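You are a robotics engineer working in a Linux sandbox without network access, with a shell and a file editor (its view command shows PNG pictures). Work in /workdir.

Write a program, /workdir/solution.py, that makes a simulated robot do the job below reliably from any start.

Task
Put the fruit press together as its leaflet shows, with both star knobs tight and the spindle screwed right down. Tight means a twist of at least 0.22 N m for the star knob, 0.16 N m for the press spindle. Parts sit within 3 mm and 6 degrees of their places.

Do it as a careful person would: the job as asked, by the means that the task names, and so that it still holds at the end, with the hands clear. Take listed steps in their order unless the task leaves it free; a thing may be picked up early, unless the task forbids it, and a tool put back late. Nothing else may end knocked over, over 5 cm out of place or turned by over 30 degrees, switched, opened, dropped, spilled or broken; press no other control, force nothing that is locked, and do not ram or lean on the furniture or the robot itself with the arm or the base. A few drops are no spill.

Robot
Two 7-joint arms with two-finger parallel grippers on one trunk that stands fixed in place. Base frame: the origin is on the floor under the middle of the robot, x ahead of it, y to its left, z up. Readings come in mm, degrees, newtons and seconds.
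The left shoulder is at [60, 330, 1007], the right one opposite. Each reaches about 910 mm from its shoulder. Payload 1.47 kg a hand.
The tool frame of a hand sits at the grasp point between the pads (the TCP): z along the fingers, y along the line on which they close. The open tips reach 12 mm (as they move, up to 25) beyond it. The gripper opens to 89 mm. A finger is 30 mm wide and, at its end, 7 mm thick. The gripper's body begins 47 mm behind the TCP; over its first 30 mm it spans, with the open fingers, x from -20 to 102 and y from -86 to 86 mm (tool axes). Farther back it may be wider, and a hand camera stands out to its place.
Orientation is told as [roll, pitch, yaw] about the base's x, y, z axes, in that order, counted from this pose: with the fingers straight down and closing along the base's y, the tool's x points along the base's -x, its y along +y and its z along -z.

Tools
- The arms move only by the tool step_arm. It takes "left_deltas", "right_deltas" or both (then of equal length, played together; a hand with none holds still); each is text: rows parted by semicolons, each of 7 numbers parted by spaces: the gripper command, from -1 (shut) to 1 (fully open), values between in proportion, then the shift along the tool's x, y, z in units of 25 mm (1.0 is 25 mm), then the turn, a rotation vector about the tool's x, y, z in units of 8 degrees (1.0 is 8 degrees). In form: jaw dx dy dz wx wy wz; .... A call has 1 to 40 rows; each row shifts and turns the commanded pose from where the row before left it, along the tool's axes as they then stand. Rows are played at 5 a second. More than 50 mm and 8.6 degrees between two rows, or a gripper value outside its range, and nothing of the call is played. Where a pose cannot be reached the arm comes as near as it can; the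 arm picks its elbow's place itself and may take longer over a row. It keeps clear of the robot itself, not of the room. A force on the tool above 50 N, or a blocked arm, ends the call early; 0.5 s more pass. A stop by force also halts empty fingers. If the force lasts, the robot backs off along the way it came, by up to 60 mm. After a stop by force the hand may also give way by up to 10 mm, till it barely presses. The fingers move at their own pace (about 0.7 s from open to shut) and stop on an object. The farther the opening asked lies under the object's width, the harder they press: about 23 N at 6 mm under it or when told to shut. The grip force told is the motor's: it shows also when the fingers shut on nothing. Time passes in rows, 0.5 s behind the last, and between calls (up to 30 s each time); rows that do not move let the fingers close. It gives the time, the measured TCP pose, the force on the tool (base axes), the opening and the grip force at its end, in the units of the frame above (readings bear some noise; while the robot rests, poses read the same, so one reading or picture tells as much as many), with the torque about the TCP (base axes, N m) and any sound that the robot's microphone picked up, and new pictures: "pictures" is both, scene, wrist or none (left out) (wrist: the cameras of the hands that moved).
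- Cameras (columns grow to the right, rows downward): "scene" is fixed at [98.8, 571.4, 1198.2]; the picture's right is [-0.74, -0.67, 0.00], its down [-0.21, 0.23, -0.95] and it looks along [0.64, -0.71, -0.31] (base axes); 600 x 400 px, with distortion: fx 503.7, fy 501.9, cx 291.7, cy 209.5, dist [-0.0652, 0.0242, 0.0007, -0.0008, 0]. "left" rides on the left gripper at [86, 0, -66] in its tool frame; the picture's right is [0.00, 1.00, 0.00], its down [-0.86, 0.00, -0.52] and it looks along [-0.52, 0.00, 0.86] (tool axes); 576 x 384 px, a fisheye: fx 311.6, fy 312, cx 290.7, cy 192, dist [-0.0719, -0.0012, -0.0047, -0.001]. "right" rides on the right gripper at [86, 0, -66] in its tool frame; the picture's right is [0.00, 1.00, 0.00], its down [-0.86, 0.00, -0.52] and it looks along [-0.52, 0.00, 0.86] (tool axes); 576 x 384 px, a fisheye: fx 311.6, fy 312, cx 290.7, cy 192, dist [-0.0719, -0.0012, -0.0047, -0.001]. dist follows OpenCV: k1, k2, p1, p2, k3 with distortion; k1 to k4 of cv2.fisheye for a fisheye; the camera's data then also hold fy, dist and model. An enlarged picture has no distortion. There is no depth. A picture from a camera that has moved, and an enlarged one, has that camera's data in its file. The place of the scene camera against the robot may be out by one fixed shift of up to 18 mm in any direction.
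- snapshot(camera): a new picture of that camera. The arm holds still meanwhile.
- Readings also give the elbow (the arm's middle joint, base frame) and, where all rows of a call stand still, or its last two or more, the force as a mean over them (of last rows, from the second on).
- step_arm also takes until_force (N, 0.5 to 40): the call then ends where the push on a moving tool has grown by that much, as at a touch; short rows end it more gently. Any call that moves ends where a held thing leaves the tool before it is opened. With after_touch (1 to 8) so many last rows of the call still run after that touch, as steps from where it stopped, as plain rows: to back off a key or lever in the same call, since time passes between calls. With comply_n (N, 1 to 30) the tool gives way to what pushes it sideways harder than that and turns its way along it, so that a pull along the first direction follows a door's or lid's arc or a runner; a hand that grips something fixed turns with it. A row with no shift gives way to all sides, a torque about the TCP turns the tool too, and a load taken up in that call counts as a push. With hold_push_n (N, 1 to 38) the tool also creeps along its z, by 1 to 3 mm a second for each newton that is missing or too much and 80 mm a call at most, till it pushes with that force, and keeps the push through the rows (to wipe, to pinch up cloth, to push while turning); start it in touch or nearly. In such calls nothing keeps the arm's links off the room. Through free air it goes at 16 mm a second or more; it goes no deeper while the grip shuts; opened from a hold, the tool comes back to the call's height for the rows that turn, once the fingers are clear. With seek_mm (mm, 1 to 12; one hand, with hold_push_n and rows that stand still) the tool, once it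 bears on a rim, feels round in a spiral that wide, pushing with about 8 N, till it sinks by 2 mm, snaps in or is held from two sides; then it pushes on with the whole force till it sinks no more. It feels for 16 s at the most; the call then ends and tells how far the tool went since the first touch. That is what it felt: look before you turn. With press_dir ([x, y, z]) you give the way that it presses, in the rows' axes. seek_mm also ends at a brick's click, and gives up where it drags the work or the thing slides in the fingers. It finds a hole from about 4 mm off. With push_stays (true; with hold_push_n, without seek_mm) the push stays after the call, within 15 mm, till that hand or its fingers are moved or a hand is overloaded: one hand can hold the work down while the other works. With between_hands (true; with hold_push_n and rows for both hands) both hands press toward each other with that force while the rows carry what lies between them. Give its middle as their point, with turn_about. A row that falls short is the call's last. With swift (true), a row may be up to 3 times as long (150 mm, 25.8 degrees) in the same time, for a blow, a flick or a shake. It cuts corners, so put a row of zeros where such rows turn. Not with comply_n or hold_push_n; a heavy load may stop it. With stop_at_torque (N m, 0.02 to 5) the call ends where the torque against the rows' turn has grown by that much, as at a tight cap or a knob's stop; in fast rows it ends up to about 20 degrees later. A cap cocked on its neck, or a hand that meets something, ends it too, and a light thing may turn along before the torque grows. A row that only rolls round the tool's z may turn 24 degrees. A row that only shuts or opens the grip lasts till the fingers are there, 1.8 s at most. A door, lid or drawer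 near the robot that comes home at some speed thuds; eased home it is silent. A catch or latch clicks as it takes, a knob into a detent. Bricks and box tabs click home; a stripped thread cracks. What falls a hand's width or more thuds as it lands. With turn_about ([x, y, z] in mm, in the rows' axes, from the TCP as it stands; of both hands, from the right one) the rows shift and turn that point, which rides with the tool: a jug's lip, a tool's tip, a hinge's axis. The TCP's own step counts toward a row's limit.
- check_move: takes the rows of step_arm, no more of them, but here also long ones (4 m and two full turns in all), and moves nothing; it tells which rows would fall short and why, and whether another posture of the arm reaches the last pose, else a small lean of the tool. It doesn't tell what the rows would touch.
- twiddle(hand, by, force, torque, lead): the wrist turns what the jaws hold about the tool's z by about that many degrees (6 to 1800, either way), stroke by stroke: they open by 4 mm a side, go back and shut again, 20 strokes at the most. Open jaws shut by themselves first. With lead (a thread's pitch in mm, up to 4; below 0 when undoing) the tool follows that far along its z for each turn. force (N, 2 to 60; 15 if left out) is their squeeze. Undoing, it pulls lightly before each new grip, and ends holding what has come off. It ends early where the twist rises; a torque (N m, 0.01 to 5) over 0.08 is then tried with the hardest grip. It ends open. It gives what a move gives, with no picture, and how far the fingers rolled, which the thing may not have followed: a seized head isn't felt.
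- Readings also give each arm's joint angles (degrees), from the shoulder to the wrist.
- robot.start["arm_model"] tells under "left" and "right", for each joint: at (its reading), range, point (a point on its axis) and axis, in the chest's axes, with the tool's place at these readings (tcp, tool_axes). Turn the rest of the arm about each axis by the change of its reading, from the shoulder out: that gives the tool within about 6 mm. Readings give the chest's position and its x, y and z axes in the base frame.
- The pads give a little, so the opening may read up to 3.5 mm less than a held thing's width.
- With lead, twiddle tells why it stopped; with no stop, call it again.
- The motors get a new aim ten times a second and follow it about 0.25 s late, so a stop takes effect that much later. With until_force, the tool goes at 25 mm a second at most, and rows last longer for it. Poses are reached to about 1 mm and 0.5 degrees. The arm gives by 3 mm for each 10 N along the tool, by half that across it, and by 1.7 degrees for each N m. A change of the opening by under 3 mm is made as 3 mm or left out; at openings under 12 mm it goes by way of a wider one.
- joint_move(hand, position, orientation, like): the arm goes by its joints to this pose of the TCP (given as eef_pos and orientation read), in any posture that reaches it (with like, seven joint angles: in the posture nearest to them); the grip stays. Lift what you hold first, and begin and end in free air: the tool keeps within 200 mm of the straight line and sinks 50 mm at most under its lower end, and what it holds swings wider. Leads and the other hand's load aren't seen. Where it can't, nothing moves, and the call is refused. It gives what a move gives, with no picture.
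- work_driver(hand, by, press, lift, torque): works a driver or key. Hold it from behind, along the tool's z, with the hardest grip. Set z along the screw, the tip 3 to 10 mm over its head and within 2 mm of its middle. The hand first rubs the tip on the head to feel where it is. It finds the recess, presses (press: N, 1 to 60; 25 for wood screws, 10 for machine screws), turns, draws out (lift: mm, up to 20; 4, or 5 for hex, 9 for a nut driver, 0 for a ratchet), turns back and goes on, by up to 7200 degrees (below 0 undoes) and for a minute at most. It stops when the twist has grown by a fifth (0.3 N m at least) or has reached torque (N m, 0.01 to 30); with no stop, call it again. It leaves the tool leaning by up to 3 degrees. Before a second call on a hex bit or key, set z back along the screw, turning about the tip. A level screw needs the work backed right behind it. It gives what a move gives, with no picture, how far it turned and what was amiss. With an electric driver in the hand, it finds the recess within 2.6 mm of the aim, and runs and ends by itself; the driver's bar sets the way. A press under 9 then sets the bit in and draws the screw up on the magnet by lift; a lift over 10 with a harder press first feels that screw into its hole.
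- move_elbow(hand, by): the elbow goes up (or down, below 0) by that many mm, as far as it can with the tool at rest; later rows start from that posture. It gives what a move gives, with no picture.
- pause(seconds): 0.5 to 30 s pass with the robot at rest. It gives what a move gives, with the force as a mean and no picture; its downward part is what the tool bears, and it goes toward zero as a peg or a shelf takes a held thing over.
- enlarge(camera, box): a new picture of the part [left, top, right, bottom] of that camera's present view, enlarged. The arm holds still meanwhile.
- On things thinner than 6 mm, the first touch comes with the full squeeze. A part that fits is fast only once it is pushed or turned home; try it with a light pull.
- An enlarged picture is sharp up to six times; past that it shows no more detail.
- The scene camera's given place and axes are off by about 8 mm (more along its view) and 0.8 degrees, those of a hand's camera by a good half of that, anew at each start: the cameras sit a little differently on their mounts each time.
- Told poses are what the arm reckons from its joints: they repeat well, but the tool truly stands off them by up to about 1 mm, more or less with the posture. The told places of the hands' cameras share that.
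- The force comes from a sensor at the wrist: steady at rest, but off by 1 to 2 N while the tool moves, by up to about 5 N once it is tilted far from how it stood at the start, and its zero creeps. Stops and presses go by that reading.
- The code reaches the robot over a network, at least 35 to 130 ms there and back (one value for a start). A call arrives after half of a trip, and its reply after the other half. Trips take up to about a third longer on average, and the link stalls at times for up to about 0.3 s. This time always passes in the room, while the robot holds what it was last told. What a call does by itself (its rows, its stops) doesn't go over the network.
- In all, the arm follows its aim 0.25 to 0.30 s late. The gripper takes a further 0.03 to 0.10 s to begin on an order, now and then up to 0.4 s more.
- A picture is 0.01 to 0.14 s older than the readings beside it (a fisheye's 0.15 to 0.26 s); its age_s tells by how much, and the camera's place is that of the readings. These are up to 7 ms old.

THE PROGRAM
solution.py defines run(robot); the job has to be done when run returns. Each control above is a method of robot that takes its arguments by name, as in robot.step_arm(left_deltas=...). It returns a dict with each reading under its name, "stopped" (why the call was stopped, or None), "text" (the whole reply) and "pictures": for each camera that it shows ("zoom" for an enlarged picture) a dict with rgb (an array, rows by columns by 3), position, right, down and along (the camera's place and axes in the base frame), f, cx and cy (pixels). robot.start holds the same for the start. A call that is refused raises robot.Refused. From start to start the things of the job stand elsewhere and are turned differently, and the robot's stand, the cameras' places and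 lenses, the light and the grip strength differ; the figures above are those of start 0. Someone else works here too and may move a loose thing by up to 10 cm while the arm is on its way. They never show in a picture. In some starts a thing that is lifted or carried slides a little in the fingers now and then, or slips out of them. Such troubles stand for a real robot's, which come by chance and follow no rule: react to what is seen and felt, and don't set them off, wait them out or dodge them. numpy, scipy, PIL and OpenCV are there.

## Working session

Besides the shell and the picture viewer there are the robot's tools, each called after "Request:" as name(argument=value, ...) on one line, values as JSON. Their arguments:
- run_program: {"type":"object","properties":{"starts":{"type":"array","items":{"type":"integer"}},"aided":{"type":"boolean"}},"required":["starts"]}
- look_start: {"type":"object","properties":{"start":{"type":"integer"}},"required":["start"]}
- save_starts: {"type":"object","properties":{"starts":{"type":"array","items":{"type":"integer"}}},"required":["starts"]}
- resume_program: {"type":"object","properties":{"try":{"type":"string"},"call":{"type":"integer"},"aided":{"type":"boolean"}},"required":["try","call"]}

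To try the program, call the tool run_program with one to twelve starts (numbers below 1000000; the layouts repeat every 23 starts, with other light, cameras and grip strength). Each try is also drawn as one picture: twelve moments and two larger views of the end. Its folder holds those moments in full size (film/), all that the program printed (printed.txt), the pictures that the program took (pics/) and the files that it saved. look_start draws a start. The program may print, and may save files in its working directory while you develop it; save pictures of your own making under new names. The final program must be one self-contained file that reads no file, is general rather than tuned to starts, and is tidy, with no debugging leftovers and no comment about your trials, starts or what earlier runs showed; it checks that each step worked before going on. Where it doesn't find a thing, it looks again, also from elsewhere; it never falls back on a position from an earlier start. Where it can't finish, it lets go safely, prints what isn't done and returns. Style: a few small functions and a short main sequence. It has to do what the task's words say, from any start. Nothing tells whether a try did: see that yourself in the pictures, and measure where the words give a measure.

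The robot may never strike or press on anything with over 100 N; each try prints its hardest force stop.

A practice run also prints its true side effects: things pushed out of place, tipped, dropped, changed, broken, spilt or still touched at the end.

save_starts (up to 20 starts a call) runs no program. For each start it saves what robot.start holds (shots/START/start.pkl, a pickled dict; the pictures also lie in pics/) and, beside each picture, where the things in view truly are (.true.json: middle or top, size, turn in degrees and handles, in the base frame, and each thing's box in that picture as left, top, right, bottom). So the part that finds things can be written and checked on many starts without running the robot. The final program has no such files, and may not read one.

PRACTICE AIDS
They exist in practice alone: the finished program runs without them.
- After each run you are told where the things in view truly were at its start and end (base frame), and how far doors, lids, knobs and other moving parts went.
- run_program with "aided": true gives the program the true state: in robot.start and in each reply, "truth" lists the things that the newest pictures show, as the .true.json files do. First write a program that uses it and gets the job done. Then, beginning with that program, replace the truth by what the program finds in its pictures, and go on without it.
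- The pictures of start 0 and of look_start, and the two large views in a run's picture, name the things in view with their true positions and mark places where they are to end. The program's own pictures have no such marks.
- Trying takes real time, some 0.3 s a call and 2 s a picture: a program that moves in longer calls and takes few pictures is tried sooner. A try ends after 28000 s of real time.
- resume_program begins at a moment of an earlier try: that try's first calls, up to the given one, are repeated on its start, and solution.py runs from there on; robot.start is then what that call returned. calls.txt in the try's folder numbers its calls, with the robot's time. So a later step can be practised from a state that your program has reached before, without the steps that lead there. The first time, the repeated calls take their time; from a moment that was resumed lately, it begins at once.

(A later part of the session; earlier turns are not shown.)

```bash
cd /workdir && wc -l src/*.py && cat src/1_geometry.py src/2_arm.py
```

```text
  380 src/1_geometry.py
  149 src/2_arm.py
  237 src/3_vision.py
  327 src/4_plan.py
  178 src/5_find.py
  275 src/6_handle.py
   73 src/7_main.py
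 1619 total
"""Puts the fruit press together in the order of its leaflet.

Lengths are in mm and angles in degrees; a pose is a 4 x 4 matrix. Every part is a set of convex
solids that serves both to find it in the hand cameras' pictures and to keep the hands clear of it.
"""
import itertools
from collections import namedtuple
from contextlib import suppress
from functools import lru_cache

import cv2
import numpy as np
from scipy.linalg import block_diag
from scipy.optimize import least_squares
from scipy.spatial import ConvexHull, KDTree
from scipy.spatial.distance import cdist
from scipy.spatial.transform import Rotation

inv, norm = np.linalg.inv, np.linalg.norm
UP = np.array([0.0, 0.0, 1.0])
TABLE = (470, -740), (1030, 580)


class Trouble(Exception):
    """A step did not work out."""


class FellShort(Trouble):
    """An arm did not reach its aim."""


# ---------------------------------------------------------------- poses

def cos(degrees):
    return np.cos(np.radians(degrees))


def shift(x=0.0, y=0.0, z=0.0):
    pose = np.eye(4)
    pose[:3, 3] = x, y, z
    return pose


def turn(axis, degrees):
    pose, i, j = np.eye(4), *{"x": (1, 2), "y": (2, 0), "z": (0, 1)}[axis]
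    c, s = np.cos(np.radians(degrees)), np.sin(np.radians(degrees))
    pose[[i, i, j, j], [i, j, i, j]] = c, -s, s, c
    return pose


def nudge(step):
    """The pose for a shift and a rotation vector."""
    pose = shift(*step[:3])
    pose[:3, :3] = Rotation.from_rotvec(step[3:], degrees=True).as_matrix()
    return pose


def step_between(a, b):
    """The shift and rotation vector that lead from pose a to pose b, in a's axes."""
    pose = inv(a) @ b
    return np.r_[pose[:3, 3], Rotation.from_matrix(pose[:3, :3]).as_rotvec(degrees=True)]


def moved(pose, points):
    return np.asarray(points, float) @ pose[:3, :3].T + pose[:3, 3]


def raised(pose, height):
    return shift(z=height) @ pose


def swung(pose, centre, degrees):
    """The pose turned about the upright line through centre."""
    return shift(*centre) @ turn("z", degrees) @ shift(*-np.asarray(centre)) @ pose


def bearing(vector):
    return np.degrees(np.arctan2(vector[1], vector[0]))


def wrapped(angle, period=360):
    return (angle + period / 2) % period - period / 2


def pointing(heading, lean):
    """Tool axes that lean from straight down toward heading, with the camera on the upper side."""
    return turn("z", heading) @ turn("y", -lean) @ turn("x", 180)


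def heading_of(tool):
    return bearing(tool[:3, 1]) + 90


def angle_between(a, b):
    """Between unit vectors."""
    return np.degrees(np.arccos(np.clip((a * b).sum(axis=-1), -1, 1)))


def square_to(axis, vector):
    """The unit vector along the part of vector that is square to the unit vector axis."""
    part = vector - (vector * axis).sum(axis=-1, keepdims=True) * axis
    return part / (norm(part, axis=-1, keepdims=True) + 1e-9)


def is_upright(pose):
    """On either end."""
    return abs(pose[2, 2]) > 0.97


def overturned(height):
    """The pose that puts a thing of this height on its head."""
    return shift(z=height) @ turn("x", 180)


# ---------------------------------------------------------------- shapes

class Solid:
    """A convex body. Its outline is sought in pictures if seen; it hides and blocks if hard."""

    def __init__(self, corners, seen=True, hard=True):
        hull = ConvexHull(corners)
        self.corners, self.seen, self.hard = hull.points, seen, hard
        self.planes = np.unique(hull.equations.round(4), axis=0)
        self.faces = hull.points[hull.simplices]

    def surface(self, spacing):
        """Points strewn over the faces."""
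        points = []
        for a, b, c in self.faces:
            u, v = np.meshgrid(*(np.linspace(0, 1, int(length / spacing) + 2)
                                 for length in (max(norm(b - a), norm(c - a)), norm(c - b))))
            u, v = u.reshape(-1, 1), v.reshape(-1, 1)
            points.append(a + u * (b - a) + u * v * (c - b))
        points = np.vstack(points)
        return points[np.unique((points / (0.6 * spacing)).round(), axis=0, return_index=True)[1]]

    def outside(self, points):
        """How far each point lies outside each face."""
        return points @ self.planes[:, :3].T + self.planes[:, 3]

    def hides(self, points, eye):
        """Which of the points lie behind or in this body, seen from eye."""
        rays = eye - points
        rays /= norm(rays, axis=1, keepdims=True)
        depth = -0.15 - self.outside(points)
        rate = rays @ self.planes[:, :3].T + 1e-9
        enter = np.where(rate < 0, depth / rate, 0).max(axis=1)
        leave = np.where(rate > 0, depth / rate, np.inf).min(axis=1)
        return leave > np.maximum(enter, 0)


def slab(x, y, z0, z1):
    return np.array(list(itertools.product((-x, x), (-y, y), (z0, z1))), float)


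def circle(radius, z, count=12):
    angles = np.linspace(0, 2 * np.pi, count, endpoint=False)
    return np.column_stack([radius * np.cos(angles), radius * np.sin(angles), np.full(count, z)])


def lathe(*profile, x=0, y=0):
    """The corners of an upright round body, from (radius, height) pairs."""
    return np.vstack([circle(radius, z, 48 if radius > 30 else 24) for radius, z in profile]) + (x, y, 0)


def rod(radius, z0, z1, x=0, y=0):
    return lathe((radius, z0), (radius, z1), x=x, y=y)


def disc(radius, z, x=0, y=0):
    """A circle that shows on a face."""
    return Solid(rod(radius, z, z + 0.02, x, y), hard=False)


def ring(inner, outer, z0, z1):
    sector = [(r * np.cos(a), r * np.sin(a), z) for r in (inner, outer) for a in (-0.131, 0.131) for z in (z0, z1)]
    return [Solid(moved(turn("z", a), sector), seen=False) for a in range(0, 360, 15)]


def grid(xs, ys, zs):
    return np.array(list(itertools.product(xs, ys, zs)), float)


class Shape:
    """A kind of thing, upright with its foot at the origin.

    It is the same after a turn by period, and on its head if both ends are alike. Marks are (colour, points) pairs
    by which it is told from afar; body is the one that serves instead when it has tipped over.
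    """

    def __init__(self, name, period, solids, marks=(), body=None, spacing=4, ends_alike=False):
        self.name, self.period, self.solids, self.marks, self.body = name, period, solids, marks, body
        hard = [solid for solid in solids if solid.hard]
        self.points = np.vstack([solid.surface(spacing) for solid in hard])
        self.boxes = np.array([(solid.corners.min(axis=0), solid.corners.max(axis=0)) for solid in hard])
        self.middle = (self.points.min(axis=0) + self.points.max(axis=0)) / 2
        self.radius = norm(self.points - self.middle, axis=1).max()
        self.spins = [turn("z", angle) for angle in range(0, 360, period)]
        self.spins += [overturned(2 * self.middle[2]) @ spin for spin in self.spins if ends_alike]
        trials = np.random.default_rng(0).uniform(self.points.min(axis=0) - 8, self.points.max(axis=0) + 8, (3000, 3))
        self.halo = trials[np.abs(np.min([solid.outside(trials).max(axis=1) for solid in hard], axis=0) - 6) < 1.5]

    def marks_at(self, rest):
        """The marks as they lie at this pose, and points all round where the first one's colour does not show."""
        marks, halo = [self.body] if self.body and rest[2, 2] < 0.9 else self.marks, moved(rest, self.halo)
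        return [(colour, moved(rest, points)) for colour, points in marks] + [("no " + marks[0][0], halo[halo[:, 2] > 4][:36])]

    def lying(self, axes):
        """The pose in which it lies, so turned, on the level zero with its middle over the origin."""
        pose = axes @ shift(*-self.middle)
        return raised(pose, -moved(pose, self.points)[:, 2].min())


class Thing:
    def __init__(self, shape, pose):
        self.shape, self.pose = shape, pose
        self.fitted = self.astray = self.in_doubt = False

    @property
    def middle(self):
        return moved(self.pose, self.shape.middle)

    @property
    def points(self):
        return moved(self.pose, self.shape.points)

    def contains(self, points):
        points = moved(inv(self.pose), points)
        return np.any([solid.outside(points).max(axis=1) < 0 for solid in self.shape.solids if solid.hard], axis=0)

    def hides(self, points, eye):
        points, eye = moved(inv(self.pose), points), moved(inv(self.pose), eye)
        return np.any([solid.hides(points, eye) for solid in self.shape.solids if solid.hard], axis=0)


# Heights on the press count from the table.
ROD_Y, ROD_TOP, POST_TOP, BEAM_FOOT, BEAM_TOP, NUT_TOP = 118, 192, 100, 160, 182, 188
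SOCKET_RADIUS, SOCKET_FLOOR, SOCKET_TOP, HOOP_FOOT = 60, 27, 46, 113

BASE = Shape("base", 180, [
    Solid(slab(99.6, 154.7, 1.4, 20.2)), Solid(lathe((90.5, 20.5), (91.3, 39.7)), hard=False), disc(86.7, 39.7),
    *ring(87.2, 90.8, 20, 39.4), *ring(52, 70, 20, SOCKET_TOP), Solid(rod(87, 20, SOCKET_FLOOR), seen=False),
    Solid(slab(14, 5, 20, 34) - (104, 0, 0), seen=False),
    *(disc(3.8, 22, x, y) for x in (-82, 82) for y in (-138, 138)),
    *(Solid(rod(radius, z0, z1, y=y)) for y in (-ROD_Y, ROD_Y)
      for radius, z0, z1 in ((16.7, 20.4, 28.5), (10.8, 29, POST_TOP), (3.8, POST_TOP, ROD_TOP - 1.5)))],
    [("red", np.vstack([circle(30, 25), circle(80, 30)])),
     ("wood", grid((-85, -45, 45, 85), (-140, -105, 105, 140), [20]))], spacing=7)
STAVE = Shape("stave", 180, [Solid(np.vstack([slab(11.9, 5, 3, 97), slab(10.8, 3.9, 0, 100)]))],
              [("pale wood", grid((-8, 8), [0], range(5, 96, 15)))], spacing=3, ends_alike=True)
SLOTS = [shift(x, y, 6) for x in range(-95, 96, 38) for y in (-36, 36)]
RACK = Shape("stave rack", 180, [
    Solid(slab(119.2, 47.3, 0, 5)), *(Solid(slab(119, 11, 5, 22) + (0, y, 0), seen=False) for y in (-36, 36))], spacing=7)
FULL_RACK = Shape("stave rack", 180, RACK.solids + [Solid(moved(slot, STAVE.solids[0].corners)) for slot in SLOTS],
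                  [("slate", grid(range(-100, 101, 40), (-12, 12), [6])),
                   ("pale wood", np.array([moved(slot, (0, 0, 95)) for slot in SLOTS]))], spacing=20)
HOOP = Shape("hoop", 15, [Solid(rod(70.9, 0, 18), hard=False), disc(56.1, 17), *ring(56.7, 70.4, 0, 16.5)],
             [("red", circle(63, 12))])
PLATE = Shape("pressing plate", 15, [
    Solid(rod(52.9, 0.5, 15.3)), Solid(lathe((15.6, 15.6), (15.6, 81), (13.5, 83.5))), disc(13.2, 84.5)],
    [("wood", circle(45, 12)), ("steel", circle(7, 85, 4))])
SLEEVE = Shape("sleeve", 15, [Solid(rod(11, 0, 60)), disc(11, 60), disc(4.5, 59.9), disc(11, 0), disc(4.5, 0.08)],
               [("steel", circle(8.3, 60, 8)), ("no steel", grid([0], [0], [59]))],
               ("steel", np.vstack([circle(5, z, 3) for z in range(5, 56, 10)])), ends_alike=True)
BEAM = Shape("crossbeam", 180, [
    Solid(slab(139.6, 17.8, 0.5, 22)), Solid(rod(14, 22.3, 28)), disc(7.5, 28), disc(4.4, 22, -ROD_Y), disc(4.4, 22, ROD_Y)],
    [("wood", grid((-132, -95, -50, 50, 95, 132), (-10, 10), [20])), ("brass", circle(11, 27, 8))],
    ("wood", grid(range(-132, 133, 33), [0], [11])))
LOBE = [(r * cos(a + 90), r * cos(a)) for a in range(-36, 37, 6) for r in (0, 16 + 1.8 * cos(5 * a))]
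KNOB = Shape("star knob", 72, [
    Solid(rod(9.8, 0, 8.5)), disc(4, 0), Solid(lathe((12.2, 7.5), (13.9, 9.7), (13.9, 23.3), (12.2, 25.6)), seen=False),
    *(Solid(moved(turn("z", a), [(scale * x, scale * y, z) for x, y in LOBE for scale, z in profile]), not hard, hard)
      for a in range(0, 360, 72) for profile, hard in ((((0.89, 8), (1, 10.2), (1, 22.8), (0.89, 25)), False),
                                                       (((0.87, 7.6), (0.98, 9.9), (0.98, 23), (0.87, 25.4)), True)))],
    [("black", np.vstack([circle(14, 11, 7), circle(14, 22, 7), circle(7, 2, 5)]))])
PILOT, HUB_FOOT, BAR_HEIGHT = 36, 52, 72
SPINDLE = Shape("spindle", 180, [
    Solid(lathe((2.6, 0), (4.6, 2), (4.6, PILOT))), Solid(rod(7, PILOT - 0.5, HUB_FOOT), seen=False),
    Solid(lathe((11.8, HUB_FOOT), (13.8, HUB_FOOT + 2), (13.8, 80), (11.8, 82))),
    *(Solid(moved(shift(z=BAR_HEIGHT) @ turn("y", a), rod(3.9, 13, 46))) for a in (-90, 90))],
    [("red", grid((-7, 7), [0], (68, 78))),
     ("steel", np.vstack([grid((-40, -32, -24, 24, 32, 40), [0], [BAR_HEIGHT]), grid([0], [0], (10, 25))]))], spacing=3)
STAND = Shape("spindle stand", 180, [Solid(slab(19.9, 17.8, 0.3, 40)), disc(7.7, 40), Solid(slab(31.8, 17.8, 0, 3.7))],
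              [("pale wood", grid((-14, 14), (-12, 0, 12), [38])), ("pale wood", grid((-28, 28), (-12, 12), [3]))])
LEAFLET = Shape("leaflet", 360, [Solid(moved(turn("y", 38), slab(1, 210, 2, 297)))],
                [("paper", moved(turn("y", 38), grid([0], range(-200, 201, 50), [8]))),
                 ("paper", moved(turn("y", 38), grid([0], (-203, 203), (10, 40, 70, 100)))),
                 ("table", np.vstack([grid([-12], range(-200, 201, 100), [0]), grid((0, 20), (-250, 250), [0])]))], spacing=10)

# The ways in which a part can rest on the table, with its length along y.
UPRIGHT, ON_HEAD, ON_FACE, ACROSS = np.eye(4), turn("x", 180), turn("x", 90), turn("z", 90)
RESTS = {shape: [shape.lying(axes) for axes in ways] for shape, ways in {
    STAVE: (UPRIGHT, ON_FACE, ON_FACE @ ACROSS), HOOP: (UPRIGHT,), PLATE: (UPRIGHT, turn("x", 119)),
    SLEEVE: (UPRIGHT, ON_FACE), BEAM: (ACROSS, ACROSS @ ON_FACE, ACROSS @ ON_HEAD, turn("y", 90)),
    KNOB: (UPRIGHT, ON_HEAD, ON_FACE, ON_FACE @ turn("z", 36)), SPINDLE: (ON_FACE,)}.items()}


# ---------------------------------------------------------------- the hand

def finger_reach(opening):
    """How far the fingertips stand beyond the TCP."""
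    return np.sqrt(55 ** 2 - (opening / 2 - 9) ** 2) - 30


@lru_cache(None)
def hand_boxes(opening):
    """The fingers, their links, the gripper's body and the camera as (low, high) corners in tool axes."""
    y, z = opening / 2, finger_reach(opening)
    finger = [((-16, y, z - 50), (16, y + 7, z)), ((-9, y, z - 50), (9, y + 14, z - 12)),
              ((-15, y, -50), (15, y + 18, z - 39)), ((-8, y, z - 78), (8, y + 33, z - 50)),
              ((-7, 40, -88), (7, 53 + 0.73 * y, z - 62))]
    other = [((x0, -y1, z0), (x1, -y0, z1)) for (x0, y0, z0), (x1, y1, z1) in finger]
    body = [((-23, -50, -75), (23, 50, -47)), ((-29, -50, -110), (29, 50, -75)), ((-38, -48, -200), (38, 48, -110)),
            ((-56, -15, -121), (0, 15, -84)), ((70, -15, -102), (108, 15, -64)), ((0, -8, -132), (85, 8, -90))]
    return np.array(finger + other + body, float)


@lru_cache(None)
def hand_shape(opening):
    """What the hand hides from its own camera."""
    boxes = hand_boxes(opening)[:11]
    return Shape("hand", 360, [Solid(list(itertools.product(*box.T)), seen=False) for box in boxes], spacing=50)


# The shut fingertips' face toward the camera.
TIPS = Shape("fingertips", 360, [Solid(slab(0.01, 6.1, 9, 23.4) + (15, 0, 0))])

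# The open hand comes to a grip, and leaves it, along the fingers for the length lead, and else straight down.
Grip = namedtuple("Grip", "pose width opening cost lead")
# Grips that cost so much hold a thing askew; they serve only to get it to a free place.
ROUGH = 20


def grip_at(top, heading, lean, forward, depth, width, opening, cost=0.0, lead=0):
    """A grip whose fingers reach so far forward of the point top and so deep under it, in the thing's axes."""
    tip = shift(forward - 15 * abs(cos(lean)), 0, 15 * cos(90 - lean) - depth)
    pose = shift(*top) @ turn("z", heading) @ tip @ pointing(0, lean) @ shift(z=-finger_reach(width))
    return Grip(pose, width, opening, cost + abs(lean - 28) / 15, lead)


def all_round(top, heading, forward, depth, width, leans=(35, 45, 55, 67, 79, 90), frames=(UPRIGHT,), play=10, cost=5):
    """Grips by which a thing can be taken lying and be turned over, with the camera on either side."""
    return [Grip(frame @ grip_at(top, heading, lean, forward, depth, width, 0).pose @ turn("z", roll), width, width + play, cost, 20)
            for lean in leans for roll in (0, 180) for frame in frames]


GRIPS = {
    STAVE: [grip_at((0, 0, 100), 0, lean, forward, depth, 10, 17, (22 - depth) / 5 + (forward - 13) / 9)
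            for lean in (10, 20, 30, 40) for forward in (13, 18, 22) for depth in (22, 16, 11)]
    + [grip_at((0, 0, 100), 90, lean, 30 * cos(lean) - 3, 11.3, 24, 29, 3) for lean in (15, 25, 35, 45)]
    + [grip for heading, forward, width, play, cost in (
        (90, 2.5, 24, 10, 5), (0, 8, 10, 10, 5), (90, 1.5, 24, 5, 9), (83, 0, 24, 7, ROUGH), (97, 0, 24, 7, ROUGH),
        (73, 7, 24, 10, ROUGH), (107, 7, 24, 10, ROUGH), (-20, 2, 10, 12, ROUGH), (20, 2, 10, 12, ROUGH))
       for depth in (32, 48, 65, 82, 98, 112)
       for grip in all_round((0, 0, 100), heading, forward, depth, width, play=play, cost=cost)],
    HOOP: [grip_at((0, side * 62.7, 18), 0, lean, 30 * cos(lean) + 0.4 * (lean - 45), 13, 16.5, 32)
           for side in (-1, 1) for lean in (25, 35, 45, 52, 60)]
    + [grip for side in (-1, 1)
       for grip in all_round((0, side * 62.7, 18), 0, 21, 13, 16.5, (35, 45, 55), (UPRIGHT, overturned(18)))],
    PLATE: [grip_at((0, 0, 85), 0, lean, 15, depth, 32, 48, (30 - depth) / 8)
            for lean in (10, 20, 30, 40, 50, 60) for depth in (30, 22)]
    + all_round((0, 0, 85), 0, 11, 32, 32, (60, 70, 80, 90)),
    SLEEVE: [grip_at((0, 0, 60), 0, lean, 14, depth, 22, opening, (38 - opening) / 10 + (28 - depth) / 8)
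             for lean in (0, 10, 20, 30, 40, 50) for depth, opening in ((28, 38), (18, 30))]
    + all_round((0, 0, 60), 0, 8, 32, 22) + all_round((0, 0, 60), 0, 8, 58, 22),
    BEAM: [grip_at((x, 0, 22), 0, lean, 15, 18, 36, opening, abs(x) / 30 + (52 - opening) / 10)
           for x in (-30, 0, 30) for lean in (10, 20, 30, 40) for opening in (52, 44)]
    + [grip for x in (-110, -45, 45, 110) for grip in all_round((x, 0, 22), 0, 15, 18, 36, (20, 40, 55), (UPRIGHT, overturned(22)))
       + all_round((x, 0, 18), 0, 15, 28, 22, (20, 40, 55), (shift(z=11) @ ON_FACE,))],
    KNOB: [grip_at((0, 0, 26), heading, lean, 15, depth, 33, opening, (46 - opening) / 6)
           for heading in (0, 180) for lean in (0, 10, 20, 30, 40) for depth, opening in ((21, 46), (11 + lean / 5, 40))]
    + [grip for heading in (90, 270)
       for grip in all_round((0, 0, 26), heading, 12, 22, 33, (15, 35, 55, 75), (UPRIGHT, overturned(26)))]
    + all_round((0, 0, 18), 0, 15, 28, 26, (10, 28, 46), [shift(z=13) @ turn("x", a) @ turn("z", b) for a in (-90, 90) for b in (0, 180)]),
    SPINDLE: [grip_at((0, 0, 82), 0, lean, 14, 28, 28, 42) for lean in (10, 20, 30, 40, 50, 60)]
    + all_round((0, 0, 82), 90, 7, 47.5, 28, (55, 62, 70, 80, 90, 105, 120))
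    + all_round((0, 0, 0), 90, 7, -2, 9, (80, 100))
    + [grip for x in (-34, 34) for heading in (0, 180)
       for grip in all_round((x, 0, 0), heading, 15, 9, 8, (0, 20), (shift(z=BAR_HEIGHT) @ ON_FACE,))],
}


# ---------------------------------------------------------------- driving an arm

CAMERA = shift(86, 0, -66) @ turn("y", -31.2) @ turn("z", 90)
DOWNWARD = turn("y", 180)
POSTURE = [0, 0, 0, 110, 0, 60, 0]


def line(start, end, stride=40, swing=8.4):
    """Poses in even steps from start (left out) to end."""
    step = step_between(start, end)
    count = int(max(norm(step[:3]) / stride, norm(step[3:]) / swing)) + 1
    return [start @ nudge(step * (i + 1) / count) for i in range(count)]


def arc(pose, axis, start, end, swing):
    """The pose turned about the upright line through axis, in even steps from the angle start (left out) to end."""
    return [swung(pose, axis, angle) for angle in np.linspace(start, end, int(abs(end - start) / swing) + 2)[1:]]


class Arm:
    """One arm: its readings, its camera, the opening asked of its fingers and what it holds."""

    def __init__(self, robot, side):
        self.robot, self.side = robot, side
        self.model, self.chest = robot.start["arm_model"][side], shift(*robot.start["chest position"])
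        self.shoulder = moved(self.chest, self.model["point"][0])
        self.lens = robot.start["pictures"][side]
        self.mount, self.table_tones = np.eye(4), None
        self.load = self.grip = None
        self.read(robot.start)
        self.opening, self.aim = self.width, self.pose

    def read(self, reply):
        self.pose = shift(*reply[self.side + "_eef_pos"])
        self.pose[:3, :3] = Rotation.from_euler("xyz", reply[self.side + "_orientation"], degrees=True).as_matrix()
        self.pose = self.pose @ DOWNWARD
        self.width, self.joints = reply[self.side + "_width"], np.array(reply[self.side + "_joint angles"])
        self.force = np.array(reply[self.side + "_wrist_force"])
        self.torque = np.array(reply[self.side + "_wrist_torque"])
        if self.load:
            self.load.pose = self.pose @ inv(self.grip)

    def is_contorted(self):
        """Whether the joints have drifted far from the posture with the elbow up."""
        return (np.abs(self.joints - POSTURE) > (80, 90, 115, 180, 150, 64, 170)).any()

    def tool_at(self, joints):
        """The tool's pose at these joint angles."""
        pose, tool = self.chest, shift(*self.model["tcp"])
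        for point, axis, angle in zip(self.model["point"], self.model["axis"], joints - self.model["at"]):
            pose = pose @ shift(*point) @ nudge(np.r_[0, 0, 0, np.multiply(angle, axis)]) @ inv(shift(*point))
        tool[:3, :3] = np.transpose(self.model["tool_axes"])
        return pose @ tool

    def wrist(self, tools):
        """Where the middle of the wrist lies from the shoulder at these tool poses, and the way from it to the hand."""
        back = tools[..., :3, 3] - 246.8 * tools[..., :3, 2] - self.shoulder
        outward = square_to(tools[..., :3, 2], back)
        return back - 76 * outward, outward

    def strain(self, tools, slack=0):
        """How awkward these tool poses are: stretched, cramped, with the wrist straight or rolled. Infinite beyond reach."""
        wrist, outward = self.wrist(tools)
        length = norm(wrist, axis=-1, keepdims=True)
        along, fingers = wrist / length, tools[..., :3, 2]
        droop = 12.8 + np.degrees(np.arccos(np.clip((34716 + length ** 2) / (702.4 * length), -1, 1)))
        forearm = along * cos(droop) - square_to(along, UP) * cos(90 - droop)
        under = angle_between(square_to(forearm, fingers), square_to(forearm, -UP)) < 125
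        bend, roll = angle_between(forearm, fingers) * np.where(under, 1, -1), angle_between(outward, tools[..., :3, 0])
        spare = 648.8 - length[..., 0]
        strain = (np.maximum(45 - spare, 0) + np.maximum(spare - 260, 0) / 3 + np.maximum(30 - bend, 0)) / 15 + (roll / 90) ** 2
        margin = np.min([spare - 6, 390 - spare, 168 - roll, bend - 8], axis=0)
        return np.where((margin > -slack) & (fingers[..., 2] < 0.1), strain, np.inf)

    def play(self, poses, strained=False, **options):
        """Passes through the poses; returns why the arm stopped, or None.

        The steps count from the measured pose or, where the arm may be strained against something, from its last aim.
        """
        jaw = np.clip(self.opening / 44.45 - 1, -1, 1)
        for first in range(0, len(poses), 36):
            start = self.aim if strained else self.pose
            lead_in = [] if options.get("swift") else line(start, poses[first], 48, 8.5)[:-1]
            batch = [start, *lead_in, *poses[first:first + 36]]
            rows = [np.r_[jaw, step_between(a, b) / (25, 25, 25, 8, 8, 8)] for a, b in zip(batch, batch[1:])]
            text = ";".join(" ".join(f"{value:.5f}" for value in row) for row in rows)
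            reply = self.robot.step_arm(**{self.side + "_deltas": text}, **options)
            self.read(reply)
            self.aim = self.pose if reply["stopped"] else batch[-1]
            dropped = "left the tool" in (reply["stopped"] or "")
            if self.load and (self.width < 4 or dropped):
                lost, self.load = self.load, None
                lost.in_doubt = True
                raise Trouble(f"the {lost.shape.name} slipped out of the fingers")
            if dropped:
                return self.play(poses[-1:], **options)
            if reply["stopped"]:
                return reply["stopped"]
        return None

    def check_at(self, goal):
        if norm(self.pose[:3, 3] - goal[:3, 3]) > 8:
            raise FellShort(f"the {self.side} arm fell short")

    def travel(self, poses, **options):
        """Moves through free air."""
        stopped = self.play(poses + poses[-1:], **options)
        self.aim = self.pose
        if stopped:
            raise Trouble(f"the {self.side} arm was stopped: {stopped}")
        self.check_at(poses[-1])

    def feel(self, goals, force, stride=8):
        """Goes through the goals until the push has grown by force; true if it touched."""
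        if self.play([pose for a, b in zip([self.pose] + goals, goals) for pose in line(a, b, stride)], until_force=force):
            return True
        self.check_at(goals[-1])
        return False

    def set_opening(self, opening):
        self.opening = opening
        self.play([self.aim], strained=True)

    def twist(self, axis):
        """The torque on the resting hand about the upright line through axis, in N m."""
        self.read(self.robot.pause(seconds=0.6))
        return (self.torque + np.cross(self.pose[:3, 3] - axis, self.force) / 1000)[2]

    def swing_to(self, goal):
        """Goes to goal by the joints, into the posture with the elbow up; in stages if they are wound up."""
        stages = np.linspace(self.joints, POSTURE, 6)[1:-1] if self.is_contorted() else []
        for pose, joints in [(self.tool_at(joints), joints.tolist()) for joints in stages] + [(goal, POSTURE)]:
            angles = Rotation.from_matrix((pose @ inv(DOWNWARD))[:3, :3]).as_euler("xyz", degrees=True)
            with suppress(self.robot.Refused):
                self.read(self.robot.joint_move(hand=self.side, position=pose[:3, 3].tolist(), orientation=angles.tolist(), like=joints))
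        self.aim = self.pose

    def picture(self, point, radius):
        """An enlarged picture of all within radius of point."""
        x, y, z = moved(inv(self.pose @ CAMERA @ self.mount), point)
        angle = np.arctan2(np.hypot(x, y), z)
        scale = self.lens["f"] * angle * (1 + self.lens["dist"][0] * angle ** 2) / max(np.hypot(x, y), 1e-6)
        size = np.array(self.lens["rgb"].shape[1::-1])
        half = np.clip(self.lens["f"] * np.arctan(max(radius, 64) / norm((x, y, z))), 48, size[1] / 2)
        centre = np.clip((self.lens["cx"] + scale * x, self.lens["cy"] + scale * y), half, size - half)
        reply = self.robot.enlarge(camera=self.side, box=[int(v) for v in (*centre - half, *centre + half)])
        return View(reply["pictures"]["zoom"], self)
```

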